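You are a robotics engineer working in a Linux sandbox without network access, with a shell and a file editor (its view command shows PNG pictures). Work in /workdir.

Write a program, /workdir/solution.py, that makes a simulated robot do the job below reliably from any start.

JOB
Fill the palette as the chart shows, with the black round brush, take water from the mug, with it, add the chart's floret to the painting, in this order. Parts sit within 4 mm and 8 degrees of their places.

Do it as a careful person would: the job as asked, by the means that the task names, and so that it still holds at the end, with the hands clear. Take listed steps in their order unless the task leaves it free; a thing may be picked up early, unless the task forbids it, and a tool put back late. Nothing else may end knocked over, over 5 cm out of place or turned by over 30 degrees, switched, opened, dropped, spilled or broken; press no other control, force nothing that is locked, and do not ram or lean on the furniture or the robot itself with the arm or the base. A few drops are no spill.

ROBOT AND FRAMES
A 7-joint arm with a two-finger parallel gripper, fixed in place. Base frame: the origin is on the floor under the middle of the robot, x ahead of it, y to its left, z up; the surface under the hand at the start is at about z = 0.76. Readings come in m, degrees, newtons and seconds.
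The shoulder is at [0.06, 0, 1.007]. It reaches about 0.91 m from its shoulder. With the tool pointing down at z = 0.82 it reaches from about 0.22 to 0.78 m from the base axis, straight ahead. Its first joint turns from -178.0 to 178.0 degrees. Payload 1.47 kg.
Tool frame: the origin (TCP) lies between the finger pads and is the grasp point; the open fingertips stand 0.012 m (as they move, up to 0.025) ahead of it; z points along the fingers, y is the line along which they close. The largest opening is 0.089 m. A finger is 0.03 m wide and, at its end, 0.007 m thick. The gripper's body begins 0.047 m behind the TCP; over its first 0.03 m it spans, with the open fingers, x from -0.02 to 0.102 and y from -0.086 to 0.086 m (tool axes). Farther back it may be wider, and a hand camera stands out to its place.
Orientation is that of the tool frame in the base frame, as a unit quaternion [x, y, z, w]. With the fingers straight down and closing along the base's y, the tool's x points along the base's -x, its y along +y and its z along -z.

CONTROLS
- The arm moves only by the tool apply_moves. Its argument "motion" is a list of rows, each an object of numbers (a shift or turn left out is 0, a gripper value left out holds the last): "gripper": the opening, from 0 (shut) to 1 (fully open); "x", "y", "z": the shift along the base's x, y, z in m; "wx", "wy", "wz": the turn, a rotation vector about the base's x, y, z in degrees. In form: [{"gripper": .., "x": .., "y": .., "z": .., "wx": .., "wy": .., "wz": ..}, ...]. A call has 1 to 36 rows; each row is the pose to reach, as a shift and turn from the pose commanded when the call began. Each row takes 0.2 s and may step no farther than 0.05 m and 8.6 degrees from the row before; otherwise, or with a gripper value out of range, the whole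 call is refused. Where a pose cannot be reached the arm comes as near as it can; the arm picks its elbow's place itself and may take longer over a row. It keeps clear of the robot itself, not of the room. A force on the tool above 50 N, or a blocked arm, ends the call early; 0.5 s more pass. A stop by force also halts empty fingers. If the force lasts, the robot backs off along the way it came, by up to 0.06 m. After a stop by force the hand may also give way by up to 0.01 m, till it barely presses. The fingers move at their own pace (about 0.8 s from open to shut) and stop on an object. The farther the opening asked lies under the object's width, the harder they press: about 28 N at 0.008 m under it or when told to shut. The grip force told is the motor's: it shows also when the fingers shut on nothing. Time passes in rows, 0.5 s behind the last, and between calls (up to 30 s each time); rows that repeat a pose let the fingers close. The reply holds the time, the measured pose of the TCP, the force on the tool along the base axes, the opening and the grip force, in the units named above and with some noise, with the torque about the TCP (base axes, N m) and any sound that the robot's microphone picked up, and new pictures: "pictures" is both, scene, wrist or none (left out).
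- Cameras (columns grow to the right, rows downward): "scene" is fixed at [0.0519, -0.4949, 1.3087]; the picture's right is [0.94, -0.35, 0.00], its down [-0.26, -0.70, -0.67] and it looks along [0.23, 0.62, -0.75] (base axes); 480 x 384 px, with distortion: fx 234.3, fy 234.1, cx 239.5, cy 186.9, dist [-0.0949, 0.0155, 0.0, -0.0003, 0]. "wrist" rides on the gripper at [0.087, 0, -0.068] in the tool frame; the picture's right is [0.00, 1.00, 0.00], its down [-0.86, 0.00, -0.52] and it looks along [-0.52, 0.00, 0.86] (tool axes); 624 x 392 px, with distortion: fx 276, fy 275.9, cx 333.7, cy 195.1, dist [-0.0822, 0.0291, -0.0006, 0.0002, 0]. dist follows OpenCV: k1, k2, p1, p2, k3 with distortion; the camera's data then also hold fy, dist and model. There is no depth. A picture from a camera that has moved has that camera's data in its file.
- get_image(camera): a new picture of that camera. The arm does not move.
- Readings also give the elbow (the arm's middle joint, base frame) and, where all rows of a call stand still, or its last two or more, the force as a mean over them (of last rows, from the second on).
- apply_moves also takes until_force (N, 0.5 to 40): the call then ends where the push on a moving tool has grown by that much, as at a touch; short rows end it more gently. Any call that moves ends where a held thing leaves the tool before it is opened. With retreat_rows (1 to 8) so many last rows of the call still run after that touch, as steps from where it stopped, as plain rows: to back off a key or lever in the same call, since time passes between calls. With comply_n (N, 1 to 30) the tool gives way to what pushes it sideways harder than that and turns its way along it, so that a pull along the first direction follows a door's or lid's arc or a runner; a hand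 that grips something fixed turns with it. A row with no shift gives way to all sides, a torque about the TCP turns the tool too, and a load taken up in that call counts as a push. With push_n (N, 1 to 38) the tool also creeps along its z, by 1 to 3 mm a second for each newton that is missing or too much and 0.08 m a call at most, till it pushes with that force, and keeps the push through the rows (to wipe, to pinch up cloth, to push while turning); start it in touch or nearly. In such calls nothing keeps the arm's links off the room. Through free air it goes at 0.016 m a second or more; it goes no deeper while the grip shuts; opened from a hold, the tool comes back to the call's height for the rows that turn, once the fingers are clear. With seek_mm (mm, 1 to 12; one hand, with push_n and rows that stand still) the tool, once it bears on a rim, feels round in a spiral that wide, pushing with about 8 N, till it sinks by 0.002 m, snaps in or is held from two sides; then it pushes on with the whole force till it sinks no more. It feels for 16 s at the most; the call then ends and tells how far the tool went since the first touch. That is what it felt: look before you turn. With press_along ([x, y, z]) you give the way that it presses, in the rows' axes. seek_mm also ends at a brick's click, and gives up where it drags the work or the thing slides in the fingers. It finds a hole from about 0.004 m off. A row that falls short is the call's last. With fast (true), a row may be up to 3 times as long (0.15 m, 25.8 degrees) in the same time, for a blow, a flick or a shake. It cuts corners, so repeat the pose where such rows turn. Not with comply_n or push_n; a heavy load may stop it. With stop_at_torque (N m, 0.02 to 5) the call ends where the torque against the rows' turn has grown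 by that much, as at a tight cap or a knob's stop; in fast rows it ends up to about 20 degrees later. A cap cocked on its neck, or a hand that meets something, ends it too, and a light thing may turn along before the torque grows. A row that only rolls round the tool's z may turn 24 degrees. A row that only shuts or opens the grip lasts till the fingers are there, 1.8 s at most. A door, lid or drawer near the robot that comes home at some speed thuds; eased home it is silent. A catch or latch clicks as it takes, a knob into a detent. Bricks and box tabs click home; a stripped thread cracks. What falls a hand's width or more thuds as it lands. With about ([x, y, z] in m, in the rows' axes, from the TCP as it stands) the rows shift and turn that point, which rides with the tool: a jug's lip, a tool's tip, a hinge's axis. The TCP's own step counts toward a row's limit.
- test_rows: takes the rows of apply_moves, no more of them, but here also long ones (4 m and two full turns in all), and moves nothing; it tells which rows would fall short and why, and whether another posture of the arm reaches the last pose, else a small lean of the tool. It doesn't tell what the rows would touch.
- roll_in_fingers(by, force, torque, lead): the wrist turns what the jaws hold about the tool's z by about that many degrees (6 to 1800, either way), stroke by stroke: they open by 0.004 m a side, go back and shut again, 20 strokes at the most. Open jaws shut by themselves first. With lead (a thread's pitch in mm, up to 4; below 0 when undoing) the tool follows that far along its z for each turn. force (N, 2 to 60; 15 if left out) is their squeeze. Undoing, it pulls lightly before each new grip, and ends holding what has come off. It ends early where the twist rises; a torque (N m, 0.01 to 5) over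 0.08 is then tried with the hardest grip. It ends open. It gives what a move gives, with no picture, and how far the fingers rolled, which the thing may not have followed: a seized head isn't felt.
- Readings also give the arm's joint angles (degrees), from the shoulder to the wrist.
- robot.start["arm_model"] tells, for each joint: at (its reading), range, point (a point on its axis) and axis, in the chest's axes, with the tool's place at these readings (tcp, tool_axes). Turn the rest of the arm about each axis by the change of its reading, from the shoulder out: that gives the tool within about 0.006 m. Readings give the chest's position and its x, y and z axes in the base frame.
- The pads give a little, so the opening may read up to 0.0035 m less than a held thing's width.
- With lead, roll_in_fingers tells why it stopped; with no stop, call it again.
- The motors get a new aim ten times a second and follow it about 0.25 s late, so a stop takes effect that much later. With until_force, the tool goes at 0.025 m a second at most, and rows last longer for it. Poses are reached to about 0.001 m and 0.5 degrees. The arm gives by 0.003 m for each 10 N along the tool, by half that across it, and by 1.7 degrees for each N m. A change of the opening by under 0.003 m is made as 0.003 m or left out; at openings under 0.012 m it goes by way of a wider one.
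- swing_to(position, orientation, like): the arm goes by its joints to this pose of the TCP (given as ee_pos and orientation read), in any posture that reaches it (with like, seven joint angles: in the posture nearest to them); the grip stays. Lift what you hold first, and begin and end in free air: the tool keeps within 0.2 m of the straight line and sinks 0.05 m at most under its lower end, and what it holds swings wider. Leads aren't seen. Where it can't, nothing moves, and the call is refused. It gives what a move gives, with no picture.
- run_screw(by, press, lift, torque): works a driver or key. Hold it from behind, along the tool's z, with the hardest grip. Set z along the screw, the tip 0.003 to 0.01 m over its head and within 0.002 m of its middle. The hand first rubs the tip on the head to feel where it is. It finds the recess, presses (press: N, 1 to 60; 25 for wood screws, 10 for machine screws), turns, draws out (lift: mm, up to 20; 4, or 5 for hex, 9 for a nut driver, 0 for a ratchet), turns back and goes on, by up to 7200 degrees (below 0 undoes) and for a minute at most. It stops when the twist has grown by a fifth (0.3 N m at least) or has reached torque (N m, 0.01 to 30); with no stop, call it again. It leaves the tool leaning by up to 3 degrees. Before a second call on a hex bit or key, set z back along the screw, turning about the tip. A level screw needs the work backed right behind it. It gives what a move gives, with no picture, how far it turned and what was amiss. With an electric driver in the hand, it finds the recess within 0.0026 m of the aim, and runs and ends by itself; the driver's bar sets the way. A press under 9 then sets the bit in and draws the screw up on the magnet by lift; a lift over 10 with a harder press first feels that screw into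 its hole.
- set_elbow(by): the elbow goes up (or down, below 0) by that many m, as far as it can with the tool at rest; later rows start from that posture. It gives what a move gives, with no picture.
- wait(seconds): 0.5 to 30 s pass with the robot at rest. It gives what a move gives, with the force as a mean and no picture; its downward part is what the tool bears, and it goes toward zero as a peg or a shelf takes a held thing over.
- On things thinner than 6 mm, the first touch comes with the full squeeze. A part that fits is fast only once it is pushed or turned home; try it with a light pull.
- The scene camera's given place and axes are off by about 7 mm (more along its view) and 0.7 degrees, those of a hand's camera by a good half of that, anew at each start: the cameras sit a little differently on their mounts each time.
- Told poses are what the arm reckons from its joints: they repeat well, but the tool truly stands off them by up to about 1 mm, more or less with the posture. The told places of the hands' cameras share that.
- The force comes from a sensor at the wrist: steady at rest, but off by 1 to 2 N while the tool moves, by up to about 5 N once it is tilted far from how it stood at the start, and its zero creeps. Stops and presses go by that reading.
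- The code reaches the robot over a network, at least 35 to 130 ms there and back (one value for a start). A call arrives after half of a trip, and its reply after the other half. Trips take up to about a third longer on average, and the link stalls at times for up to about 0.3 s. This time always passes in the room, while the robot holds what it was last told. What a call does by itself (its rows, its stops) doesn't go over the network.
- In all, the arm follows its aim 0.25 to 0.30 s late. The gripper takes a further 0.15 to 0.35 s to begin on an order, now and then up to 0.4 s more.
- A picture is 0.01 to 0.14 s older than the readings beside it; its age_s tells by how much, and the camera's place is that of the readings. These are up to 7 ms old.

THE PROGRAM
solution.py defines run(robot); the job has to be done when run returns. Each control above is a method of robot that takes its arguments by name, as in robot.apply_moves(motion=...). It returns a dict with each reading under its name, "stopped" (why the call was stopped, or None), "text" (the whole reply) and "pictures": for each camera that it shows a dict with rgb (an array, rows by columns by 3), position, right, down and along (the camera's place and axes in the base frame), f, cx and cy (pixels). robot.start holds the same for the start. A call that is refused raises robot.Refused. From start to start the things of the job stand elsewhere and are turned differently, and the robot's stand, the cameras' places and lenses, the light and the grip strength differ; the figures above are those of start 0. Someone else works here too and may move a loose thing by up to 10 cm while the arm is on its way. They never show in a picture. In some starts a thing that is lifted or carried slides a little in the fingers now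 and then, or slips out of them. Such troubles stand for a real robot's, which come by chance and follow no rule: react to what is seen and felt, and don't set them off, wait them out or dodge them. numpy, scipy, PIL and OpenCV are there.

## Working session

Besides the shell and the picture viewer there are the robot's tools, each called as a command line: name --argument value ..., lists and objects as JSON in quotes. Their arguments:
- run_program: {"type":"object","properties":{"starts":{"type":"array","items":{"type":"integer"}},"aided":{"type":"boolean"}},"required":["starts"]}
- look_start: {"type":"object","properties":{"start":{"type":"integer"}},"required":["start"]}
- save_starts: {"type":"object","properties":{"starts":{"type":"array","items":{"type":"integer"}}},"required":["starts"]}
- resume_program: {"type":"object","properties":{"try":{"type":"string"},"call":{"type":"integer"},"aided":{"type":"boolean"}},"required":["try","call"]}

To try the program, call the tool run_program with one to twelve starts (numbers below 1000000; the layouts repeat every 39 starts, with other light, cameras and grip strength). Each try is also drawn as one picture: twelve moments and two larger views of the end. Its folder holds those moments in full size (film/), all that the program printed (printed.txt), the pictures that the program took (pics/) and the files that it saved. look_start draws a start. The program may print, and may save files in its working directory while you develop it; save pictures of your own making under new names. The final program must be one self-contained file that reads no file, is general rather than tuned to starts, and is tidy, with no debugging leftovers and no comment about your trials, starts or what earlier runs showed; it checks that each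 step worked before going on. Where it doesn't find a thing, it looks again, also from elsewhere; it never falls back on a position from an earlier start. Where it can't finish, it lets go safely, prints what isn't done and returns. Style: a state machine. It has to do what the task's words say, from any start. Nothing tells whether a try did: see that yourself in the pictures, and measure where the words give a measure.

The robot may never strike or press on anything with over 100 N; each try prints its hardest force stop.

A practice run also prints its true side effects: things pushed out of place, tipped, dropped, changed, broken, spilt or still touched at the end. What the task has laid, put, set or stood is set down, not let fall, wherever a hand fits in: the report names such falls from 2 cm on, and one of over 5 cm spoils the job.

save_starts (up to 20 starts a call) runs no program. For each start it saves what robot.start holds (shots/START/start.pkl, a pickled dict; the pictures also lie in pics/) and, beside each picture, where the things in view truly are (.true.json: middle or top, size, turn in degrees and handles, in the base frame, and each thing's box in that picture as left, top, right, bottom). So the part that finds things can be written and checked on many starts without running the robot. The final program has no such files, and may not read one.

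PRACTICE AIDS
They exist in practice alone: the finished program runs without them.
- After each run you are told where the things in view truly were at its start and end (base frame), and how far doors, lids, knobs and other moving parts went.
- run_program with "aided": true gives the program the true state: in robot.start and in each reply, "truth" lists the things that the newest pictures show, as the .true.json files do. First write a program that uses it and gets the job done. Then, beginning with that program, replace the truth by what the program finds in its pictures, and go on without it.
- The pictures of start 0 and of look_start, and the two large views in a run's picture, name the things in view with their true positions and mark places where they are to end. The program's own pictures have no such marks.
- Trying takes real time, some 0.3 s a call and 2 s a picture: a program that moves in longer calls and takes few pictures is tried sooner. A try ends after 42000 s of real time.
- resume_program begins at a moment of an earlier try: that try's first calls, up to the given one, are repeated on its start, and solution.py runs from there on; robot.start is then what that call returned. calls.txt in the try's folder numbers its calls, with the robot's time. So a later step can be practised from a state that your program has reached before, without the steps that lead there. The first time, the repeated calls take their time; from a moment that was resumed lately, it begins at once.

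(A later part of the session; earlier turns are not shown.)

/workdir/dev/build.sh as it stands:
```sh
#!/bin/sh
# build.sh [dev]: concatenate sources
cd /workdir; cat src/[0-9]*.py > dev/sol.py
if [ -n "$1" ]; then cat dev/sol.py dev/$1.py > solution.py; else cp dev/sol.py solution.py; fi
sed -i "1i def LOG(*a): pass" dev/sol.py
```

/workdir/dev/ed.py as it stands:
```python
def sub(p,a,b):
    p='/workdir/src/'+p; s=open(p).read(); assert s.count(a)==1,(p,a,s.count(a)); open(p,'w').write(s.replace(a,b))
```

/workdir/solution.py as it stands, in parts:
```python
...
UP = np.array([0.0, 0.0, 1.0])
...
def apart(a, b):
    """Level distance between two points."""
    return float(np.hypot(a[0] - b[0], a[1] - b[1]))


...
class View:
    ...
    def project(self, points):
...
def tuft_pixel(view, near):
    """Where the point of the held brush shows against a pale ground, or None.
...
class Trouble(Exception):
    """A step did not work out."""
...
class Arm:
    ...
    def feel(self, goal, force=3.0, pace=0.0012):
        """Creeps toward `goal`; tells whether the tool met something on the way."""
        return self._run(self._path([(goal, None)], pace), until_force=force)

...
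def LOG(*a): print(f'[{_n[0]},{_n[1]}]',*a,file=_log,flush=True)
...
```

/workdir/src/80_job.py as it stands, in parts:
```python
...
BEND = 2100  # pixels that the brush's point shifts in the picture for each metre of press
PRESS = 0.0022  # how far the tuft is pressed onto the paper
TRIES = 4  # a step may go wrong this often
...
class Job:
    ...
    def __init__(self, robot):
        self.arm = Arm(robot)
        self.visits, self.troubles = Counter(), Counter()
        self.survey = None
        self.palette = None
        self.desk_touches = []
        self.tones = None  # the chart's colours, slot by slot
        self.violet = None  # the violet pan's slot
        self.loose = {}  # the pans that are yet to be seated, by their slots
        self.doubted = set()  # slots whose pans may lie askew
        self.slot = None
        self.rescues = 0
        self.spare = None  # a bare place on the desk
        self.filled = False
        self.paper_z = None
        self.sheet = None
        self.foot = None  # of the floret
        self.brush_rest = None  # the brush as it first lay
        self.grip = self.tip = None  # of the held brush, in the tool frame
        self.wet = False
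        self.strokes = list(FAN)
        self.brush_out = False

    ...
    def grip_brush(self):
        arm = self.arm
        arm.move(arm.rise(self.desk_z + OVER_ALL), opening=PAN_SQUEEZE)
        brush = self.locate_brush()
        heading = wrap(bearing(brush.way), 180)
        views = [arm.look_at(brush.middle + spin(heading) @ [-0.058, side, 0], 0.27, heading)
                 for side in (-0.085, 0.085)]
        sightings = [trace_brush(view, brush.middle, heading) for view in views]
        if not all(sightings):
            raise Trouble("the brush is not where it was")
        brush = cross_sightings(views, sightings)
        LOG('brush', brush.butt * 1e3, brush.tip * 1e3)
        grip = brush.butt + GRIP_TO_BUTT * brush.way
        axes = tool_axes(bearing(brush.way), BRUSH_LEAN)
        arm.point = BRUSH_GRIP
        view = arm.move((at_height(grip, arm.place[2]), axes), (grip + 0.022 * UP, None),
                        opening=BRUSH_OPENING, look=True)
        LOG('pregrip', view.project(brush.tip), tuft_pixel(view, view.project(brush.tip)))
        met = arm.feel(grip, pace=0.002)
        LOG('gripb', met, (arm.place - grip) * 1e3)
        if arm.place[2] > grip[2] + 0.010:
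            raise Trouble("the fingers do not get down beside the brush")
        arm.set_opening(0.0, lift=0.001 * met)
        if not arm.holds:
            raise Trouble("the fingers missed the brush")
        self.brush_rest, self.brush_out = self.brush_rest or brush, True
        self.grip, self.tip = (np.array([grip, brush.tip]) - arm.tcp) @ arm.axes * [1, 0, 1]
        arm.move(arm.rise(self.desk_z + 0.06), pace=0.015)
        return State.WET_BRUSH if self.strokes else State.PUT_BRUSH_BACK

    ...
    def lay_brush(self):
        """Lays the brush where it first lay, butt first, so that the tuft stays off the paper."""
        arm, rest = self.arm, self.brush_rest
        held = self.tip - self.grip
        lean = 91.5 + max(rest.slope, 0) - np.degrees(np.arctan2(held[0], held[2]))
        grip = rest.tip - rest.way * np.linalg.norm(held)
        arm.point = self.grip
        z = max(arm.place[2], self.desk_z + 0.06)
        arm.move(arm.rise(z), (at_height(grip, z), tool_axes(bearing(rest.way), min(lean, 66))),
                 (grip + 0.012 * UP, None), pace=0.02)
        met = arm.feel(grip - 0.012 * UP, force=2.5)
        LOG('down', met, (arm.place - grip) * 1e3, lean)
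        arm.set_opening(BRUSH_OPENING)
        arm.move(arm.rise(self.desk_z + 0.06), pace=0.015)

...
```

```bash
cd /workdir && cat src/10_base.py src/70_arm.py src/50_brush.py
```

```text
"""Fill the palette after the chart, wet the black brush in the mug and paint the floret.

Lengths are in metres and angles in degrees, in the base frame unless a name says otherwise.
All seeing is done with the wrist camera, whose mount is first measured against the palette.
"""
from collections import Counter
from contextlib import suppress
from dataclasses import dataclass
from enum import Enum, auto

import cv2
import numpy as np
from numpy.lib.stride_tricks import sliding_window_view
from scipy import ndimage
from scipy.optimize import least_squares, linear_sum_assignment
from scipy.spatial.transform import Rotation

# The robot and its desk.
DESK_Z = 0.76
SHOULDER = np.array([0.06, 0.0, 1.007])
UP = np.array([0.0, 0.0, 1.0])
FULL_OPENING = 0.089
LOOK_DOWN = 31.0  # the tool's lean at which the wrist camera looks straight down


# ---------------------------------------------------------------- geometry

def unit(vector):
    return vector / np.linalg.norm(vector, axis=-1, keepdims=True)


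def wrap(angle, period=360.0):
    return (angle + period / 2) % period - period / 2


def bearing(vector):
    return float(np.degrees(np.arctan2(vector[1], vector[0])))


def toward(angle):
    return np.array([np.cos(np.radians(angle)), np.sin(np.radians(angle)), 0.0])


def spin(angle):
    return np.column_stack([toward(angle), toward(angle + 90), UP])


def at_height(point, z):
    return np.array([point[0], point[1], z])


def apart(a, b):
    """Level distance between two points."""
    return float(np.hypot(a[0] - b[0], a[1] - b[1]))


def tool_axes(heading, lean):
    """The tool with its camera side toward `heading` and its fingers leaning that way."""
    return Rotation.from_euler("ZYX", [heading, -lean, 180], degrees=True).as_matrix()


def finger_reach(opening):
    """How far the fingertips stand ahead of the TCP."""
    return float(np.interp(opening, [0.0, 0.018, 0.029, 0.040, 0.062, 0.089],
                           [0.024, 0.025, 0.0247, 0.0236, 0.020, 0.012]))


def disc(radius):
    size = 2 * int(round(radius)) + 1
    return cv2.getStructuringElement(cv2.MORPH_ELLIPSE, (size, size))


def blur(image, sigma):
    return cv2.GaussianBlur(image, (0, 0), sigma)


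def read_at(image, pixels):
    """Interpolated values of an image at (column, row) places."""
    if image.ndim == 3:
        return np.stack([read_at(image[..., k], pixels) for k in range(3)], axis=-1)
    return ndimage.map_coordinates(image, [pixels[..., 1], pixels[..., 0]], order=1, mode="nearest")


def peaks(profiles, offsets):
    """Where each row of `profiles` is highest, to a fraction of a step, and how high."""
    rows = np.arange(len(profiles))
    best = profiles[:, 1:-1].argmax(axis=1) + 1
    before, top, after = (profiles[rows, best + k] for k in (-1, 0, 1))
    shift = np.clip((after - before) / np.maximum(2 * (2 * top - before - after), 1e-9), -1, 1)
    return offsets[best] + shift * (offsets[1] - offsets[0]), top


# ---------------------------------------------------------------- pictures

def told_mount(reply):
    """The wrist camera's place and rotation vector in the tool frame, as the robot tells them."""
    picture, tool = reply["pictures"]["wrist"], Rotation.from_quat(reply["orientation"])
    axes = Rotation.from_matrix(np.column_stack([picture["right"], picture["down"], picture["along"]]))
    return np.append(tool.inv().apply(np.subtract(picture["position"], reply["ee_pos"])),
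                     (tool.inv() * axes).as_rotvec())


class View:
    """A wrist picture with its camera, which sits at `mount` on the tool."""

    def __init__(self, reply, mount):
        picture = reply["pictures"]["wrist"]
        self.rgb = np.asarray(picture["rgb"], np.float32)
        self.grey = self.rgb.mean(axis=2)
        self.focal = np.array([picture["f"], picture.get("fy", picture["f"])])
        self.middle = np.array([picture["cx"], picture["cy"]])
        self.dist = np.array(picture.get("dist", np.zeros(5)), float)
        self.tcp = np.array(reply["ee_pos"], float)
        self.tool = Rotation.from_quat(reply["orientation"]).as_matrix()
        self.opening = reply["opening"]
        self.remount(mount)
        self.clear = self._beside_fingers()

    def remount(self, mount):
        self.eye = self.from_tool(mount[:3])
        self.axes = self.tool @ Rotation.from_rotvec(mount[3:]).as_matrix()

    def _beside_fingers(self):
        """1 in the pixels that show the room, 0 on the gripper and along the picture's edge."""
        mask = np.zeros(self.grey.shape, np.float32)
        mask[3:-3, 3:-3] = 1
        tip, inner = finger_reach(self.opening), self.opening / 2 - 0.001
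        parts = [(0.016, inner + 0.009, tip - 0.020, tip + 0.001),
                 (0.016, inner + 0.017, tip - 0.065, tip - 0.017),
                 (0.020, inner + 0.028, tip - 0.070, tip - 0.040),
                 (0.020, 0.075, tip - 0.075, tip - 0.058)]
        for side in (-1, 1):
            for half, outer, back, front in parts:
                corners = np.array([[x, side * y, z] for x in (-half, half)
                                    for y in (inner, outer) for z in (back, front)])
                outline = self.project(self.from_tool(corners)).round().astype(np.int32)
                cv2.fillConvexPoly(mask, cv2.convexHull(outline), 0)
        return mask

    def from_tool(self, points):
        return self.tcp + points @ self.tool.T

    def to_tool(self, points):
        return (points - self.tcp) @ self.tool

    def project(self, points):
        local = (points - self.eye) @ self.axes
        depth = np.maximum(local[..., 2], 1e-3)
        x, y = np.clip(local[..., 0] / depth, -3, 3), np.clip(local[..., 1] / depth, -3, 3)
        k1, k2, p1, p2, k3 = self.dist
        r2 = x * x + y * y
        radial = 1 + r2 * (k1 + r2 * (k2 + r2 * k3))
        bent = np.stack([x * radial + 2 * p1 * x * y + p2 * (r2 + 2 * x * x),
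                         y * radial + p1 * (r2 + 2 * y * y) + 2 * p2 * x * y], axis=-1)
        return bent * self.focal + self.middle

    def rays(self, pixels):
        bent = (np.asarray(pixels, float) - self.middle) / self.focal
        flat = cv2.undistortPoints(bent.reshape(-1, 1, 2), np.eye(3), self.dist).reshape(bent.shape)
        return unit(np.concatenate([flat, np.ones_like(flat[..., :1])], axis=-1)) @ self.axes.T

    def on_level(self, pixels, z):
        rays = self.rays(pixels)
        return self.eye + rays * ((z - self.eye[2]) / rays[..., 2:])

    def shows(self, points):
        return read_at(self.clear, self.project(np.atleast_2d(points))) > 0.99

    def colour(self, points):
        return read_at(self.rgb, self.project(points))

    def finger_offset(self):
        """How far along the tool's y the dark fingers show from where they should."""
        offsets = self.opening / 2 + 0.007 + np.arange(-0.004, 0.004, 0.0002)
        edges = []
        for side in (1, -1):
            points = np.array([[[0.013, side * y, z] for y in offsets]
                               for z in np.linspace(0.012, 0.022, 8)])
            shade = np.log(self.colour(self.from_tool(points)).mean(axis=2) + 10)
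            edges.append(np.median(peaks(shade[:, 6:] - shade[:, :-6], offsets[3:-3])[0]))
        return (edges[0] - edges[1]) / 2


class Plan:
    """A view redrawn as a map of the level plane through `centre`; rows run along x."""

    def __init__(self, view, centre, half, step):
        count = np.round(np.broadcast_to(half, 2) / step).astype(int)
        x, y = np.mgrid[-count[0]:count[0] + 1, -count[1]:count[1] + 1] * step
        self.step = step
        self.points = centre + np.stack([x, y, 0 * x], axis=-1)
        pixels = view.project(self.points).astype(np.float32)
        self.rgb = cv2.remap(view.rgb, pixels, None, cv2.INTER_LINEAR, borderMode=cv2.BORDER_REPLICATE)
        self.seen = cv2.remap(view.clear, pixels, None, cv2.INTER_LINEAR) > 0.99
        self.grey = self.rgb.mean(axis=2)

    def white(self):
        """The colour in which the pale desk shows."""
        pale = self.seen & (np.ptp(self.rgb, axis=2) < 0.3 * self.grey)
        if pale.sum() < 20:
            return np.full(3, 160.0)
        low, high = np.percentile(self.grey[pale], [50, 80])
        return self.rgb[pale & (self.grey >= low) & (self.grey <= high)].mean(axis=0)

    def bare_spots(self, inside):
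        """The unmarked points of a region, and how far each is from an edge, a mark or a thing."""
        inside = inside & self.seen
        tone = blur(self.rgb, 1.0)
        tone /= np.median(tone[inside], axis=0)
        bare = inside & (np.ptp(tone, axis=2) < 0.08) & (tone.min(axis=2) > 0.7)
        room = ndimage.distance_transform_edt(np.pad(bare, 1))[1:-1, 1:-1] * self.step
        return self.points[bare], room[bare]


# ---------------------------------------------------------------- the arm

WRIST_BEHIND_TCP = 0.243
WRIST_REACH = 0.705
HOME = np.array([0.46, 0.0, 1.0])
OVER_ALL = 0.15  # a height over the desk that clears the mug and the glass
ELBOW_UP = [0.0, 0.0, 0.0, 100.0, 0.0, 80.0, 0.0]
FINGER_CORNER = np.array([-0.015, 0.0, 0.025])  # the fingers' lowest edge when the tool leans


class Trouble(Exception):
    """A step did not work out."""


def reachable(tcp, axes):
    return np.linalg.norm(tcp - WRIST_BEHIND_TCP * axes[:, 2] - SHOULDER) < WRIST_REACH


class Arm:
    """Moves in the base frame. `point` is the point of the tool frame that a move steers."""

    def __init__(self, robot):
        self.robot = robot
        self.mount = told_mount(robot.start)
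        self.point = np.zeros(3)
        self.readings = 0
        self._note(robot.start)

    def _note(self, reply, aim=None):
        """Takes the pose from a reply; while moves reach their aims, its tremor is averaged out."""
        self.reply, self.opening = reply, float(reply["opening"])
        tcp, turn = np.array(reply["ee_pos"], float), Rotation.from_quat(reply["orientation"])
        if aim is None or np.linalg.norm(aim[0] - tcp) > 0.004:
            self.readings = 0
        else:
            self.readings = min(self.readings + 1, 8)
            trust = 1 - 1 / self.readings
            tcp += trust * (aim[0] - tcp)
            turn = Rotation.from_rotvec(trust * (Rotation.from_matrix(aim[1]) * turn.inv()).as_rotvec()) * turn
        self.tcp, self.axes = tcp, turn.as_matrix()

    @property
    def place(self):
        return self.tcp + self.axes @ self.point

    @property
    def holds(self):
        return self.opening > 0.004 and self.reply["grip_force"] > 5

    def _run(self, poses, opening=None, **options):
        """Goes through TCP poses, one a row; tells whether something stopped the arm."""
        for first in range(0, len(poses), 36):
            rows = []
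            for tcp, axes in poses[first:first + 36]:
                turn = Rotation.from_matrix(axes @ self.axes.T).as_rotvec(degrees=True)
                row = dict(zip(("x", "y", "z", "wx", "wy", "wz"), map(float, [*tcp - self.tcp, *turn])))
                if opening is not None:
                    row["gripper"] = opening / FULL_OPENING
                rows.append(row)
            reply = self.robot.apply_moves(motion=rows, **options)
            self._note(reply, None if reply["stopped"] else (tcp, axes))
            if reply["stopped"]:
                return True
        return False

    def _path(self, stops, pace):
        """Evenly paced poses through (place, axes) stops; axes of None stay as they were."""
        poses, place, axes = [], self.place, self.axes
        for goal, goal_axes in stops:
            goal_axes = axes if goal_axes is None else goal_axes
            turn = Rotation.from_matrix(goal_axes @ axes.T).as_rotvec()
            way, angle = np.linalg.norm(goal - place), np.linalg.norm(turn)
            count = int(max(way / pace, (way + angle * np.linalg.norm(self.point)) / 0.045,
                            np.degrees(angle) / 8)) + 1
            for share in np.arange(1, count + 1) / count:
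                between = Rotation.from_rotvec(share * turn).as_matrix() @ axes
                poses.append((place + share * (goal - place) - between @ self.point, between))
            place, axes = goal, goal_axes
        return poses

    def move(self, *stops, pace=0.04, opening=None, look=False):
        """Goes through the stops and comes to rest; with `look`, gives the view from there."""
        poses = self._path(stops, pace) or [(self.tcp, self.axes)]
        if self._run(poses + poses[-1:] * 2, opening, pictures="wrist" if look else "none"):
            raise Trouble(f"a move was stopped ({self.reply['stopped']})")
        if np.linalg.norm(poses[-1][0] - self.tcp) > 0.012:
            raise Trouble("a move fell short")
        return View(self.reply, self.mount) if look else None

    def feel(self, goal, force=3.0, pace=0.0012):
        """Creeps toward `goal`; tells whether the tool met something on the way."""
        return self._run(self._path([(goal, None)], pace), until_force=force)

    def touch(self, goal, depth, force=3.0):
        """Feels down through `goal`, `depth` past it at most; tells how far over it the tool stands."""
        self.feel(goal - depth * UP, force)
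        return self.place[2] - goal[2]

    def rise(self, z):
        """The stop straight over the tool at the height `z`, if it is still below that."""
        return at_height(self.place, max(z, self.place[2])), None

    def set_opening(self, opening, lift=0.0):
        """Moves the fingers, after a lift that keeps them from dragging what they stand on."""
        if lift:
            self.move((self.place + lift * UP, None))
        self._run([(self.tcp, self.axes)] * 4, opening)

    def face_forward(self):
        """Unwinds the wrist till the camera is on the far side of the fingers."""
        heading = bearing(self.axes[:, 0])
        unwound = self.reply["joint angles"][6] - bearing(self.tcp)
        turn = unwound - wrap(heading + unwound)
        for share in (0.5, 1.0):
            self.move(self.rise(HOME[2]), (HOME, tool_axes(heading + share * turn, 0)))
        self.raise_elbow()

    def raise_elbow(self, drift=20.0):
        """Undoes, in free air, a drift of the posture toward the joints' ends, and comes back."""
        if abs(self.reply["joint angles"][2]) > drift:
            back = self.place, self.axes
            self.move(self.rise(DESK_Z + OVER_ALL))
            with suppress(self.robot.Refused):
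                self._note(self.robot.swing_to(position=self.tcp.tolist(), like=ELBOW_UP,
                                               orientation=self.reply["orientation"]))
            LOG('elbow', self.reply["joint angles"])
            self.move(back)

    def look_at(self, target, distance, heading=0.0, lean=LOOK_DOWN):
        """The view of `target` from that far, or from as near to that as the arm reaches."""
        axes = tool_axes(heading, lean)
        sight = tool_axes(heading, lean - LOOK_DOWN)[:, 2]
        tcp = target - distance * sight - axes @ self.mount[:3]
        while not reachable(tcp, axes):
            tcp = tcp - 0.005 * toward(bearing(tcp - SHOULDER))
        goal = tcp + axes @ self.point
        self.raise_elbow(drift=45.0)
        return self.move(self.rise(goal[2]), (goal, axes), look=True)


# ---------------------------------------------------------------- the brush

BRUSH_LENGTH = 0.204
HANDLE_LENGTH = 0.155


@dataclass
class Brush:
    butt: np.ndarray
    tip: np.ndarray

    @property
    def way(self):
        return unit(self.tip - self.butt)

    @property
    def middle(self):
        return (self.butt + self.tip) / 2

    @property
    def slope(self):
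        return float(np.degrees(np.arcsin(self.way[2])))


def trace_brush(view, centre, yaw):
    """The black brush, laid level through `centre`, if it lies about along that line."""
    step = 0.0005
    along, across = np.arange(-0.21, 0.2101, step), np.arange(-0.014, 0.0141, step)
    runs = np.arange(-0.03, BRUSH_LENGTH + 0.03, step)
    outline = np.interp(runs, [-step, 0.002, HANDLE_LENGTH, HANDLE_LENGTH + step, 0.196, BRUSH_LENGTH],
                        [0, 1, 1, 0.6, 0.4, 0])
    handle = (runs > 0.005) & (runs < HANDLE_LENGTH - 0.005)
    for reach in (0.008, 0.006, 0.005):
        points = centre + along[:, None, None] * toward(yaw) + across[:, None] * toward(yaw + 90)
        strip = blur(view.colour(points), 1.0)
        value = strip.max(axis=2)
        dark = cv2.morphologyEx(np.log(value + 25), cv2.MORPH_BLACKHAT, np.ones((1, 29), np.uint8))
        width = np.minimum(np.clip(dark / 0.3 - 0.6, 0, 1)[:, abs(across) < reach].sum(axis=1) / 14, 1)
        misfits = np.array([((sliding_window_view(width[::way], len(runs)) - outline) ** 2).mean(axis=1)
                            for way in (1, -1)])
        flipped, first = np.unravel_index(misfits.argmin(), misfits.shape)
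        rows = np.arange(len(along))[::1 - 2 * flipped][first:first + len(runs)]
        slope = np.gradient(value[rows[handle]], axis=1)
        middles = peaks(slope[:, 16:] - slope[:, :-16], across[8:-8])[0]
        shift, slant = least_squares(lambda p: p[0] + p[1] * along[rows[handle]] - middles,
                                     [0, 0], loss="cauchy", f_scale=0.0005, gtol=None).x
        yaw += np.degrees(slant)
        centre = centre + shift * toward(yaw + 90) + along[rows].mean() * toward(yaw)
        yaw += 180 * flipped
    half = BRUSH_LENGTH / 2 * toward(yaw)
    colour = np.percentile(strip[rows[handle]][:, abs(across) < 0.0021], 40, axis=(0, 1))
    black = np.ptp(colour) < 0.25 * colour.mean() + 2 and colour.mean() < 0.32 * np.median(view.grey)
    shown = view.shows(centre + np.outer(np.linspace(-1.1, 1.1, 12), half)).all()
    LOG('trace', black, shown, misfits.min(), np.ptp(colour) / (0.25 * colour.mean() + 2), colour.mean() / np.median(view.grey), centre)
    return Brush(centre - half, centre + half) if black and shown and misfits.min() < 0.07 else None


def find_brush(view, z):
    """The black brush as it would lie at the height `z`, or None."""
    plan = Plan(view, view.on_level(view.middle, z), (0.2, 0.25), 0.002)
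    value = np.log(plan.rgb.max(axis=2) + 8)
    thin = cv2.morphologyEx(value, cv2.MORPH_BLACKHAT, disc(4)) * plan.seen
    found = []
    for yaw in np.arange(0, 180, 1.5):
        cells = np.round(35 + np.linspace(-35, 35, 141)[:, None] * toward(yaw)[:2]).astype(int)
        stencil = np.zeros((71, 71), np.float32)
        np.add.at(stencil, tuple(cells.T), 1)
        scores = blur(cv2.filter2D(thin, -1, stencil, borderType=cv2.BORDER_CONSTANT), 1.0)
        for _ in range(2):
            _, score, _, (column, row) = cv2.minMaxLoc(scores)
            found.append((score, plan.points[row, column], yaw))
            cv2.circle(scores, (column, row), 30, 0, -1)
    traced = (trace_brush(view, centre, yaw)
              for _, centre, yaw in sorted(found, key=lambda entry: -entry[0])[:25])
    return next(filter(None, traced), None)


def cross_sightings(views, brushes):
    """The brush in space, from its level sightings in two views from either side of it."""
    normals = [unit(np.cross(brush.butt - view.eye, brush.tip - view.eye))
               for view, brush in zip(views, brushes)]
    ends = np.zeros((2, 3))
    for one, other in ((0, 1), (1, 0)):
        rays = np.array([brushes[one].butt, brushes[one].tip]) - views[one].eye
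        depth = (views[other].eye - views[one].eye) @ normals[other] / (rays @ normals[other])
        ends += (views[one].eye + rays * depth[:, None]) / 2
    return Brush(ends[0], ends[0] + BRUSH_LENGTH * unit(ends[1] - ends[0]))


def tuft_pixel(view, near):
    """Where the point of the held brush shows against a pale ground, or None.

    It goes by blue light, in which violet paint is nearly as pale as the ground.
    """
    rows, across = np.arange(4.0, 215), np.arange(-10, 11)
    line = view.project(view.from_tool(np.linspace([0.12, 0, 0.13], [-0.06, 0, 0.13], 10)))
    columns = np.interp(rows, line[:, 1], line[:, 0])
    pixels = np.stack(np.broadcast_arrays(columns[:, None] + across, rows[:, None]), axis=-1)
    strip = read_at(view.rgb[..., 2], pixels)
    ground = ndimage.uniform_filter1d(np.percentile(strip, 70, axis=1), 5)[:, None] + 1e-3
    width = np.clip((0.7 - strip[:, abs(across) <= 5] / ground) / 0.3, 0, 1).sum(axis=1)
    points = [row for row in range(6, len(rows) - 12)
              if width[row - 1] <= 1 < width[row:row + 10].min()
              and width[row - 6:row - 3].mean() < 0.5 and width[row + 2] < 4.5]
    if not points:
        return None
    row = min(points, key=lambda row: abs(rows[row] - near[1]))
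    area = np.cumsum(width[row - 3:row + 12] + 1e-6)
    return np.array([columns[row], np.interp(8.0, area, rows[row - 3:row + 12]) - 6.2])
```

```bash
cd /workdir && cat src/20_palette.py src/30_pans.py src/40_chart.py src/45_mug.py src/60_sheet.py; cat dev/rec.py dev/ed.py dev/chk.py dev/florets.py
```

```text
# ---------------------------------------------------------------- the palette

SLOT_PITCH = 0.0385
SLOT_ROW = 0.0194  # from the palette's middle line to the middle of a row
DIVIDER_HEIGHT = 0.0055
FLOOR_HEIGHT = 0.0012


def palette_lines(spacing):
    """Points on the bright tops of the palette's walls, and the way that each wall runs.

    The origin is amid the slots, level with the dividers' tops; x points to the open lid.
    """
    crosswise = [(y * SLOT_PITCH + side * 0.0115, 0.0, row * 0.007, row * 0.032)
                 for y in np.arange(-2.5, 3) for side in (-1, 1) for row in (-1, 1)]
    crosswise += [(y, 0.0064, -0.038, 0.038) for y in (-0.1184, 0.1184)]
    crosswise += [(y, 0.0024, 0.053, 0.128) for y in (-0.1183, 0.1183)]
    crosswise += [(y, -0.0008, 0.053, 0.128) for y in (-0.0592, -0.0001, 0.0579)]
    lengthwise = [(x, 0.0, -0.11, 0.11) for x in (-0.0365, -0.0023, 0.0023, 0.0365)]
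    lengthwise += [(x, z, -0.11, 0.11) for x, z in
                   ((-0.0431, 0.0064), (0.0431, 0.0064), (0.1042, -0.0005), (0.1329, 0.0024))]
    points, ways = [], []
    for axis, lines in enumerate((crosswise, lengthwise)):
        for place, z, first, last in lines:
            for run in np.linspace(first, last, int(abs(last - first) / spacing) + 1):
                points.append([run, place, z] if axis == 0 else [place, run, z])
                ways.append(np.eye(3)[axis])
    return np.array(points), np.array(ways)


WALL_POINTS, WALL_WAYS = palette_lines(0.006)


@dataclass
class Palette:
    centre: np.ndarray
    yaw: float

    def place(self, local):
        return self.centre + np.asarray(local) @ spin(self.yaw).T

    def local(self, points):
        return (points - self.centre) @ spin(self.yaw)

    def slot(self, index):
        """Slots count as the chart reads: the hinge's row first, each from left to right."""
        row, column = divmod(index, 6)
        return self.place([SLOT_ROW * (1 - 2 * row), (2.5 - column) * SLOT_PITCH, 0.0])

    def covers(self, points, margin=0.0):
        local = self.local(points)
        return (abs(local[..., 0] - 0.045) < 0.089 + margin) & (abs(local[..., 1]) < 0.119 + margin)


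def spot_palette(view):
    """The few poses in which the palette's walls best match the dark lines of a view.

    From afar a wall shows by the shade along its foot rather than by its bright top.
    """
    step, reach = 0.002, 90
    middle = view.on_level(view.middle, DESK_Z + DIVIDER_HEIGHT)
    plan = Plan(view, middle, np.array([0.22, 0.3]) + reach * step, step)
    shade = np.log(plan.grey + 10)
    lines = np.clip(blur(shade, 3.0) - blur(shade, 1.0), -0.08, 0.08) * plan.seen
    model = palette_lines(step)[0]
    found = []
    for yaw in np.arange(-180, 180, 2.0):
        cells = np.round((model @ spin(yaw).T)[:, :2] / step).astype(int) + reach
        stencil = np.zeros((2 * reach + 1, 2 * reach + 1), np.float32)
        stencil[cells[:, 0], cells[:, 1]] = 1
        _, score, _, (column, row) = cv2.minMaxLoc(cv2.matchTemplate(lines, stencil, cv2.TM_CCORR))
        found.append((score, Palette(plan.points[row + reach, column + reach], float(yaw))))
    return [palette for _, palette in sorted(found, key=lambda entry: -entry[0])[:12]]


def ridges(view, pixels, normals, offsets):
    """How much each place along each normal looks like a thin bright line."""
    shade = np.log(blur(view.grey, 0.8) + 10)
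    left, top, right = (read_at(shade, pixels[:, None] + normals[:, None] * (offsets + side)[..., None])
                        for side in (-2, 0, 2))
    return top - np.maximum(left, right) / 2 - (left + right) / 4


def wall_normals(view, palette):
    """Each wall point's pixel, the wall's normal there, and whether the point is in view."""
    points = palette.place(WALL_POINTS)
    pixels = view.project(points)
    ways = unit(view.project(palette.place(WALL_POINTS + 1e-4 * WALL_WAYS)) - pixels + 1e-12)
    return pixels, ways[:, ::-1] * [-1, 1], view.shows(points)


def snap_palette(view, guess):
    """The pose within a centimetre and a few degrees of `guess` with most walls on bright lines."""
    step = 0.0003
    pixels, normals, shown = wall_normals(view, guess)
    across = WALL_WAYS[:, [1, 0, 2]]
    gain = ((view.project(guess.place(WALL_POINTS + step * across)) - pixels) * normals).sum(axis=1)
    table = np.clip(ridges(view, pixels, normals, gain[:, None] * np.arange(-70, 71)), -0.02, 0.08)
    table *= shown[:, None]
    lever = np.cross(WALL_POINTS, across)[:, 2] / step
    shifts = np.arange(-35, 36)
    found = []
    for turn in np.arange(-3, 3.01, 0.25):
        cells = 70 + np.round(lever * np.radians(turn)).astype(int)[:, None] + shifts
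        scores = across[:, :2].T @ np.take_along_axis(table, cells, axis=1)
        shift = np.append(shifts[scores.argmax(axis=1)] * step, 0)
        found.append((scores.max(axis=1).sum(), Palette(guess.place(shift), guess.yaw + turn)))
    return max(found, key=lambda entry: entry[0])[1]


def match_walls(view, palette, reach):
    """For wall points with a bright line within `reach` pixels: index, that pixel, its normal."""
    pixels, normals, shown = wall_normals(view, palette)
    offsets = np.arange(-reach, reach + 0.01, 0.5)
    shift, height = peaks(ridges(view, pixels, normals, offsets), offsets)
    good = np.flatnonzero((height > 0.02) & (abs(shift) < reach - 0.25) & shown)
    return good, (pixels + normals * shift[:, None])[good], normals[good]


def wall_misfit(view, palette, matches):
    index, pixels, normals = matches
    return ((view.project(palette.place(WALL_POINTS[index])) - pixels) * normals).sum(axis=1)


def fit_palette(view, guess):
    """The palette's pose refined in one view, and the share of its walls that bear it out."""
    guess = snap_palette(view, guess)
    pose = np.append(guess.centre, guess.yaw)
    for reach in (3.0, 2.0, 1.5):
        matches = match_walls(view, Palette(pose[:3], pose[3]), reach)
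        if len(matches[0]) < 40:
            return guess, 0.0
        fit = least_squares(
            lambda p: np.append(wall_misfit(view, Palette(p[:3], p[3]), matches),
                                (p[2] - guess.centre[2]) * 100),
            pose, x_scale=[1e-3, 1e-3, 1e-3, 0.5], loss="cauchy", f_scale=0.5, max_nfev=20)
        pose = fit.x
    palette = Palette(pose[:3], float(pose[3]))
    return palette, (abs(fit.fun) < 0.7).sum() / max(view.shows(palette.place(WALL_POINTS)).sum(), 100)


def find_palette(view, near=None):
    """The palette about at the pose `near`, or anywhere in the view; None if it does not show."""
    shifts = [[0, y, 0] for y in (0, -SLOT_PITCH, SLOT_PITCH)]
    shifts += [[x, y, 0] for x in (-0.012, 0.012) for y in (-0.012, 0.012)]
    guesses = [Palette(centre, near.yaw) for centre in near.place(shifts)] if near else spot_palette(view)
    palette, share = max((fit_palette(view, guess) for guess in guesses), key=lambda fit: fit[1])
    LOG('share', round(share, 2))
    return palette if share > 0.4 else None


def measure_mount(views, palettes, mount):
    """The camera's mount that makes the palette stand in one place in all views, and that place."""
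    matches = [match_walls(view, palette, 1.5) for view, palette in zip(views, palettes)]

    def misfit(p):
        errors = []
        for view, match, play in zip(views, matches, p[10:].reshape(-1, 3)):
            view.remount(mount + p[:6])
            errors.append(wall_misfit(view, Palette(p[6:9] + play, np.degrees(p[9])), match))
        errors = np.concatenate(errors)
        softened = 0.4 * np.sign(errors) * np.sqrt(np.log1p((errors / 0.4) ** 2))
        return np.concatenate([softened, p[10:] * 1000, p[:6] * 30])

    start = np.concatenate([np.zeros(6), palettes[0].centre, [np.radians(palettes[0].yaw)],
                            np.ravel([one.centre - palettes[0].centre for one in palettes])])
    p = least_squares(misfit, start, x_scale=1e-3, max_nfev=40).x
    return mount + p[:6], Palette(p[6:9], float(np.degrees(p[9]))), float(abs(p[10:]).max())


def dabbing_spot(view, palette):
    """A spot off the middle of that mixing well of the lid whose paint is nearest to violet."""
    wells = palette.place([[0.076, 0.059 * y, FLOOR_HEIGHT - DIVIDER_HEIGHT] for y in np.arange(-1.5, 2)])
    _, green, blue = view.colour(wells).T
    return wells[(blue / (green + 1)).argmax()] + spin(palette.yaw) @ [0.012, 0.012, 0]


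# ---------------------------------------------------------------- the pans

PAN_HEIGHT = 0.0087  # of the paint's face over the pan's foot
PAINT_HALF = np.array([0.0136, 0.0081])  # half the length and width of that face


@dataclass
class Pan:
    centre: np.ndarray  # the middle of the paint's face
    yaw: float  # the way that its length runs
    colour: np.ndarray  # as a share of white
    half: np.ndarray


def fit_pan(view, centre, yaw, slack=0.0012):
    """A pan's level paint face fitted by its four edges, or None if there is no such face."""
    along = np.linspace(-0.75, 0.75, 9)
    stations = np.array([[side, t] for side in (-1, 1) for t in along]
                        + [[t, side] for side in (-1, 1) for t in along])
    normals = np.trunc(stations)
    core = np.array([[a, b] for a in along for b in along]) * 0.85
    centre, half = np.array(centre, float), PAINT_HALF.copy()
    white = Plan(view, centre, 0.05, 0.002).white()
    for reach in (0.003, 0.002, 0.0012, 0.0012):
        axes = spin(yaw)[:, :2].T
        inside = view.colour(centre + core * PAINT_HALF @ axes) / white
        colour = np.median(inside, axis=0)
        weights = np.maximum(1 - colour, 0.02) ** 2
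        offsets = np.arange(-reach - 0.0006, reach + 0.00061, 0.0002)
        edge = centre + stations * half @ axes
        across = view.colour(edge[:, None] + (normals @ axes)[:, None] * offsets[:, None])
        paler = np.sqrt(np.maximum((across / white - colour) @ weights / weights.sum(), 0) + 0.1)
        shift, rise = peaks(paler[:, 6:] - paler[:, :-6], offsets[3:-3])
        shown = view.shows(edge)
        arms = stations * half
        design = np.column_stack([normals, arms[:, 0] * normals[:, 1] - arms[:, 1] * normals[:, 0],
                                  abs(normals)])
        damping = np.diag([0.01, 0.01, 1e-6, 0.3, 0.3])
        trust = found = 1.0 * (shown & (rise > 0.025))
        for _ in range(4):
            change = np.linalg.solve((design.T * trust) @ design + damping,
                                     (design.T * trust) @ shift + damping[:, 3:] @ (PAINT_HALF - half))
            miss = shift - design @ change
            trust = found / (1 + (miss / (0.25 * reach)) ** 2)
        centre, yaw, half = centre + change[:2] @ axes, yaw + np.degrees(change[2]), half + change[3:]
    on_edge = (found * (abs(miss) < 0.5 * slack)).reshape(4, -1).sum(axis=1)
    even = np.percentile((abs(inside - colour) / (0.09 + 0.3 * colour)).max(axis=1), 85) < 1
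    if on_edge.min() < 3 or on_edge.sum() < 26 or abs(half - PAINT_HALF).max() > slack or not even:
        return None
    colour = inside.mean(axis=0) * white / Plan(view, centre, 0.15, 0.003).white()
    return Pan(centre, float(yaw), colour, half)


def colour_features(colours):
    """Colours as points whose distances tell paints apart: mostly by hue, a little by depth."""
    logs = np.log(np.asarray(colours) + 0.05)
    return logs - 0.6 * logs.mean(axis=-1, keepdims=True)


def paint_patches(plan, white):
    """Centre and yaw of each patch of one deep colour that is about as large as a pan's face."""
    tone = blur(plan.rgb / white.astype(np.float32), 0.0007 / plan.step)
    features = colour_features(tone)
    deep = (tone.min(axis=2) < 0.42) & plan.seen
    room = cv2.distanceTransform(deep.astype(np.uint8), cv2.DIST_L2, 5) * plan.step
    span = int(0.03 / plan.step)
    patches = []
    for _ in range(200):
        row, column = np.unravel_index(room.argmax(), room.shape)
        if room[row, column] < 0.005:
            break
        top, left = max(row - span, 0), max(column - span, 0)
        window = np.s_[top:row + span, left:column + span]
        close = np.linalg.norm(plan.points[window] - plan.points[row, column], axis=2) < 0.004
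        unlike = np.linalg.norm(features[window] - np.median(features[window][close], axis=0), axis=2)
        room[window][close] = 0
        for limit in (0.28, 0.42):
            alike = cv2.morphologyEx((unlike < limit).astype(np.uint8), cv2.MORPH_OPEN,
                                     disc(0.003 / plan.step))
            labels = cv2.connectedComponents(alike)[1]
            patch = (labels == labels[row - top, column - left]) & (alike > 0)
            room[window][patch & (unlike < 0.28)] = 0
            if 0.5 < patch.sum() * plan.step ** 2 / (4 * PAINT_HALF.prod()) < 1.7:
                (x, y), (length, width), yaw = cv2.minAreaRect(
                    (plan.points[window][patch][:, :2] * 1000).astype(np.float32))
                patches.append((np.array([x / 1000, y / 1000, plan.points[0, 0, 2]]),
                                wrap(yaw if length > width else yaw + 90, 180)))
    return patches


def find_pans(view, centre, half, slack=0.0012):
    """The pans whose faces are level with `centre` and within `half` of it."""
    plan = Plan(view, centre, half, 0.001)
    pans = []
    for place, yaw in paint_patches(plan, plan.white()):
        if all(apart(place, other.centre) > 0.012 for other in pans):
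            pans += filter(None, [fit_pan(view, place, yaw, slack)])
    return pans


def pan_slide(view, centre, yaw):
    """How far a pan in the fingers lies ahead of `centre`, by each end of its face; or None."""
    across = centre + np.linspace(-0.005, 0.005, 9)[:, None] * toward(yaw + 90)
    offsets = np.arange(0.004, 0.024, 0.0002)
    slides = []
    for end in (1, -1):
        shade = view.colour(across + (end * offsets)[:, None, None] * toward(yaw)).mean(axis=1)
        paler = np.sqrt(shade[:, shade[0].argmin()] / np.median(view.grey))
        place, rise = peaks((paler[6:] - paler[:-6])[None], offsets[3:-3])
        if rise[0] < 0.06:
            return None
        slides.append(end * (place[0] - PAINT_HALF[0]))
    return np.array(slides)


# ---------------------------------------------------------------- the chart

SAME_COLOUR = 0.27


def swatch_rows(spots):
    """Each run of six evenly spaced spots, as their indices from left to right."""
    rows = []
    for first in spots:
        for last in spots:
            pitch = (last - first) / 5
            if pitch[0] > 2 * abs(pitch[1]):
                gaps = np.linalg.norm(first + np.arange(6)[:, None, None] * pitch - spots, axis=2)
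                if gaps.min(axis=1).max() < 0.3 * pitch[0]:
                    rows.append(gaps.argmin(axis=1))
    return rows


def read_chart(view):
    """The deep tone and the tint of each of the twelve swatches, in reading order, or None."""
    soft = blur(view.rgb, 1.0)
    card = blur(cv2.morphologyEx(blur(soft, 1.0), cv2.MORPH_CLOSE, disc(14)), 4.0)
    tone = soft / (card + 1)
    painted = cv2.morphologyEx((tone.min(axis=2) < 0.65).astype(np.uint8), cv2.MORPH_OPEN, disc(3))
    _, _, stats, pixels = cv2.connectedComponentsWithStats(painted)
    width, height, area = stats[:, 2:].T
    pixels = pixels[(area > 80) & (area < 2000) & (area > 0.5 * width * height) & (height > width)]
    if len(pixels) < 12:
        return None
    ahead = view.rays(pixels) @ spin(bearing(view.axes[:, 2]))
    spots = -ahead[:, 1:] / np.maximum(ahead[:, :1], 0.05)
    rows = swatch_rows(spots)
    for upper in rows:
        for lower in rows:
            drop = (spots[lower] - spots[upper]) / (np.ptp(spots[upper, 0]) / 5)
            if abs(drop - [0, 1.45]).max() < 0.55:
                down = np.tile(pixels[lower] - pixels[upper], (2, 1))
                middles = pixels[np.concatenate([upper, lower])]
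                tone = blur(tone, 0.04 * np.linalg.norm(down[0]))
                return read_at(tone, middles - 0.16 * down), read_at(tone, middles + 0.23 * down)
    return None


def colour_gaps(wanted, seen):
    """How far each seen colour is from each wanted one, allowing for the grey veil of gloss."""
    veils = np.linspace(-0.004, 0.04, 23)[:, None, None]
    veiled = colour_features(np.maximum(np.asarray(wanted) ** 2.2 + veils, 0) ** (1 / 2.2))
    return np.linalg.norm(veiled[:, :, None] - colour_features(seen).reshape(-1, 3), axis=3).min(axis=0)


def pair_colours(wanted, seen):
    """For each wanted colour that is among the seen ones, the index of its match."""
    gaps = colour_gaps(wanted, seen)
    pairs = zip(*linear_sum_assignment(np.minimum(gaps, SAME_COLOUR) ** 2))
    return {int(one): int(match) for one, match in pairs if gaps[one, match] < SAME_COLOUR}


def violet_swatch(tints):
    """Violet holds more red than green, and more blue than red."""
    red, green, blue = np.log(tints).T
    return int(np.minimum(red - green, blue - red).argmax())


# ---------------------------------------------------------------- the mug

MUG_HEIGHT = 0.099  # of its rim over the desk
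MUG_RADIUS = 0.043
WATER_HEIGHT = 0.073


def find_mug(view, desk_z):
    """The middle of the mug's round, inky water, or None."""
    plan = Plan(view, at_height(view.eye, desk_z + WATER_HEIGHT), 0.25, 0.0015)
    white = plan.white()
    tone = blur(plan.grey, 1.0) / white.mean()
    for limit in (0.3, 0.38, 0.24, 0.46):
        dark = ndimage.binary_fill_holes((tone < limit) & plan.seen).astype(np.uint8)
        dark = cv2.morphologyEx(dark, cv2.MORPH_OPEN, disc(0.018 / plan.step))
        count, labels = cv2.connectedComponents(dark)
        for label in range(1, count):
            points = plan.points[labels == label]
            (x, y), radius = cv2.minEnclosingCircle((points[:, :2] * 1000).astype(np.float32))
            filled = len(points) * (plan.step * 1000) ** 2 / (np.pi * radius ** 2)
            red, _, blue = np.median(plan.rgb[labels == label], axis=0) / white
            if 27 < radius < 42 and filled > 0.7 and blue > 1.1 * red:
                return np.array([x / 1000, y / 1000, points[0, 2]])
    return None


# ---------------------------------------------------------------- the painting

SHEET_HALF = np.array([0.0875, 0.0595])
SHEET_HEIGHT = 0.009
STROKE_LENGTH = 0.014
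FAN = (42.0, 14.0, -14.0, -42.0)  # the floret's strokes, as turns from the painting's upright


@dataclass
class Sheet:
    centre: np.ndarray
    yaw: float  # the painting's upright, which points away from the painter

    def margin(self, points):
        """How far inside the sheet's edges the points lie."""
        return (SHEET_HALF - abs((points - self.centre) @ spin(self.yaw))[..., :2]).min(axis=-1)


def violetness(colours, paper):
    share = colours / paper
    return share[..., 2] - share[..., 1]


def find_sheet(view, desk_z):
    """The even rectangle of the painting's size that bears violet marks, or None."""
    step, reach = 0.002, 56
    plan = Plan(view, view.on_level(view.middle, desk_z + SHEET_HEIGHT), (0.26, 0.34), step)
    shade = blur(np.log(plan.grey + 10), 0.8)
    edges = np.where(plan.seen, np.minimum(np.hypot(*np.gradient(shade)), 0.03), 0.015).astype(np.float32)
    grid = np.dstack(np.mgrid[-reach:reach + 1, -reach:reach + 1, :1]) * step
    found = []
    for yaw in np.arange(-90, 90, 2.0):
        margin = Sheet(np.zeros(3), yaw).margin(grid)
        rim, inside = abs(margin) < step, margin > 3 * step
        stencil = (rim / rim.sum() - 1.5 * inside / inside.sum()).astype(np.float32)
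        _, score, _, (column, row) = cv2.minMaxLoc(cv2.matchTemplate(edges, stencil, cv2.TM_CCORR))
        found.append((score, Sheet(plan.points[row + reach, column + reach], float(yaw))))
    for score, sheet in sorted(found, key=lambda entry: -entry[0]):
        inside = sheet.margin(plan.points) > 0.006
        marked = (violetness(plan.rgb[inside], np.median(plan.rgb[inside], axis=0)) > 0.1).mean()
        if score > 0.011 and 0.001 < marked < 0.05 and plan.seen[inside].mean() > 0.9:
            return sheet
    return None


def stroke_length(view, foot, yaw):
    """How far an unbroken violet line runs from `foot` that way."""
    along, across = np.arange(0, 0.025, 0.0005), np.arange(-0.0015, 0.0016, 0.0005)
    paper = np.median(Plan(view, foot, 0.02, 0.001).rgb, axis=(0, 1))
    points = foot + along[:, None, None] * toward(yaw) + across[:, None] * toward(yaw + 90)
    painted = blur(violetness(view.colour(points), paper), 1.0).max(axis=1) > 0.07
    gaps = along[~painted & (along > 0.003)]
    return float(gaps[0] if len(gaps) else along[-1])



import pickle, sys
np.set_printoptions(suppress=True,precision=2,linewidth=170)
_log=open('log.txt','w'); _n=[0,0]
def LOG(*a): print(f'[{_n[0]},{_n[1]}]',*a,file=_log,flush=True)
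class Rec:
    def __init__(s,r):
        s.r=r; s.start=r.start; s.Refused=r.Refused
    def __getattr__(s,k):
        def f(**kw):
            _n[1]+=1
            o=getattr(s.r,k)(**kw)
            if o.get('pictures'):
                fr=sys._getframe(); tag='x'
                while fr:
                    if fr.f_code.co_name.upper() in State.__members__: tag=fr.f_code.co_name
                    fr=fr.f_back
                _n[0]+=1; pickle.dump(o,open(f'{_n[0]:03d}_{tag}.pkl','wb'))
            return o
        return f
_run=run; _print=print
def print(*a,**k):
    if not k: LOG('PRINT',*a); _print(f'[{_n[0]}]',*a)
    else: _print(*a,**k)
def run(robot): _run(Rec(robot))
def sub(p,a,b):
    p='/workdir/src/'+p; s=open(p).read(); assert s.count(a)==1,(p,a,s.count(a)); open(p,'w').write(s.replace(a,b))
# chk.py dirs: stroke widths/lengths + prints
from t6 import *
for d in sys.argv[1:]:
    t=open(d+'/log.txt').read(); out=[]
    for m in re.finditer(r'\[(\d+),\d+\] foot \[(.*?)\] (\S+)',t):
        fs=glob.glob(d+f'/{int(m.group(1))+1:03d}_*.pkl')
        if not fs: continue
        v=V(fs[0]); foot=np.array(m.group(2).split(),float)/1e3; yaw=float(m.group(3))
        al,ac=np.arange(.0095,.0131,.0005),np.arange(-.005,.0026,.0001)
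        g=v.colour(foot+al[:,None,None]*toward(yaw)+ac[:,None]*toward(yaw+90))[...,1]
        paper=np.median(Plan(v,foot,.02,.001).rgb[...,1]); dk=1-g/paper
        out.append(np.median((dk>.5*dk.max(axis=1,keepdims=True)).sum(1))*.1)
    print(d[5:],'w',np.round(out,1),'len',[round(float(x)*1e3,1) for x in re.findall(r'stroke (\S+) \[',t)],'gauges',t.count('] tip '))
# florets.py dirs: rectified crop of floret after the last stroke + final views
from t6 import *
ims=[]
for d in sys.argv[1:]:
    fs=sorted(glob.glob(d+'/*paint_stroke.pkl'))
    if not fs: continue
    v=View(L(fs[-1]),mount(d)); c=v.on_level(np.array([v.middle[0],38.]),.7697)
    p=Plan(v,c,0.022,0.00015); im=p.rgb[::-1,::-1]; im=np.clip(im*220/np.median(im),0,255).astype(np.uint8)[...,::-1].copy()
    cv2.putText(im,d.split('start')[1],(4,18),0,.6,(0,0,0),1); cv2.line(im,(5,285),(5+67,285),(0,0,0),2)
    ims.append(im)
while len(ims)%6: ims.append(ims[0]*0)
cv2.imwrite('v/a.png',np.vstack([np.hstack(ims[i:i+6]) for i in range(0,len(ims),6)]))
```

```bash
cd /workdir && grep -n "pregrip\|^PRESS" src/80_job.py && cat > dev/e1.py <<'EOF'
from ed import sub
sub('80_job.py', """        LOG('pregrip', view.project(brush.tip), tuft_pixel(view, view.project(brush.tip)))
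""", """        expected = view.project(brush.tip)
        pixel = tuft_pixel(view, expected)
        LOG('pregrip', expected, pixel)
        seen_twice = self.brush_seen and apart(self.brush_seen.tip, brush.tip) < 0.004
        self.brush_seen = brush
        if (pixel is None or abs(pixel[1] - expected[1]) > 12) and not seen_twice:
            raise Trouble("the brush's point does not show where it was")
""")
sub('80_job.py', """        self.brush_rest = None  # the brush as it first lay
""", """        self.brush_rest = self.brush_seen = None  # the brush as it lay at first, and when last seen
""")
sub('80_job.py', "PRESS = 0.0022", "PRESS = 0.0021")
sub('80_job.py', """        met = arm.feel(grip - 0.012 * UP, force=2.5)
        LOG('down', met, (arm.place - grip) * 1e3, lean)
""", """        arm.feel(grip - 0.012 * UP, force=2.5)
        LOG('down', arm.reply['stopped'], (arm.place - grip) * 1e3, lean)
""")
EOF
python3 dev/e1.py && cat > dev/final.sh <<'EOF'
#!/bin/sh
# final.sh: tidy solution.py (LOG lines stripped)
cd /workdir; sh dev/build.sh; cat src/[0-9]*.py | grep -v '^ *LOG(' > solution.py
python3 -m py_compile solution.py && awk 'length>110{print FILENAME": "FNR": "length}' solution.py; grep -n "LOG" solution.py
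python3 -m pyflakes solution.py 2>/dev/null; wc -l solution.py
EOF
sh dev/final.sh; ls runs | tail -3; ls runs/023_start21 | grep -v pkl; ls runs/023_start21/pics | head -5; ls runs/023_start21/pics | wc -l; cat runs/023_start21/pics/$(ls runs/023_start21/pics | grep json | tail -1); tail -5 runs/023_start21/calls.txt; sed -n 1,30p dev/t6.py
```

```text
21:PRESS = 0.0022  # how far the tuft is pressed onto the paper
400:        LOG('pregrip', view.project(brush.tip), tuft_pixel(view, view.project(brush.tip)))
solution.py: 798: 111
solution.py: 1356: 111
1486 solution.py
023_start31
023_start32
023_start33
calls.txt
film
film.png
log.txt
pics
printed.txt
solution.py
000_scene.json
000_scene.png
000_wrist.json
000_wrist.png
005_wrist.json
164
{"position": [0.5168, 0.066, 1.0421], "right": [-0.0012, -1.0, 0.0015], "down": [-1.0, 0.0012, 0.0003], "along": [-0.0003, -0.0015, -1.0], "f": 276.0, "cx": 333.7, "cy": 195.1, "fy": 275.9, "dist": [-0.0822, 0.0291, -0.0006, 0.0002, 0], "model": "radial", "age_s": 0.111}226 479.7 s apply_moves
227 481.3 s apply_moves
228 484.2 s apply_moves
229 486.9 s apply_moves
230 488.6 s apply_moves
import pickle,glob,time,sys,re,collections
from sol import *
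np.set_printoptions(suppress=True,precision=3,linewidth=170)
L=lambda f:pickle.load(open(f,'rb'))
def mount(d):
    try: m=np.array(re.search(r'cal \[(.*?)\]',open(d+'/log.txt').read()).group(1).split(),float)/1e3
    except Exception: m=np.zeros(6)
    if m[0]>.05: return m
    t=np.mean([told_mount(L(f)) for f in sorted(glob.glob(d+'/*.pkl'))[:8]],axis=0); R=Rotation.from_rotvec(t[3:])
    return np.r_[t[:3]+R.apply(m[:3]),(R*Rotation.from_rotvec(m[3:])).as_rotvec()]
import functools; mount=functools.lru_cache(mount)
def V(f): return View(L(f),mount(f.rsplit('/',1)[0]))
if __name__=='__main__':
  C={};miss=collections.Counter();crops=[];fps=[]
  for f in sorted(sum([glob.glob(a) for a in sys.argv[1:]],[])):
    r=L(f); v=View(r,mount(f.rsplit('/',1)[0]))
    T={t['name']:t for t in r['truth'] if t['name'].endswith('pan')}
    pans=find_pans(v,at_height(v.eye,.76+PAN_HEIGHT),(0.22,0.3)); got=set()
    crop=lambda c:cv2.resize(cv2.getRectSubPix(v.rgb.astype(np.uint8),(50,50),tuple(map(float,v.project(np.array(c))))),None,fx=3,fy=3,interpolation=cv2.INTER_CUBIC)
    for q in pans:
        n=min(T,key=lambda n:apart(T[n]['centre'],q.centre))
        if apart(T[n]['centre'],q.centre)>0.012: print('FP',f[5:],q.centre,q.colour,q.half*1e3);fps.append(crop(q.centre));continue
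        got.add(n); C.setdefault(n,[]).append(np.r_[q.colour,q.half*1e3])
    for n,t in T.items():
        c=at_height(t['centre'],.769)
        if n not in got and v.shows(c+np.array([[a,b,0] for a in(-.018,0,.018) for b in(-.014,0,.014)])).all() and (abs(c-v.eye)[:2]<[.2,.28]).all(): miss[n]+=1; crops.append(crop(c))
  for n,c in C.items(): c=np.array(c); print(n[:10],len(c),'miss',miss[n],c.mean(0),c.std(0))
  print(miss)
  ims=(crops[::max(1,len(crops)//24)][:24]+[np.zeros((150,150,3),np.uint8)]*24)[:24]+(fps+[np.zeros((150,150,3),np.uint8)]*12)[:12]
  cv2.imwrite('v/a.png',np.vstack([np.hstack(ims[i:i+12]) for i in (0,12,24)])[...,::-1])
```

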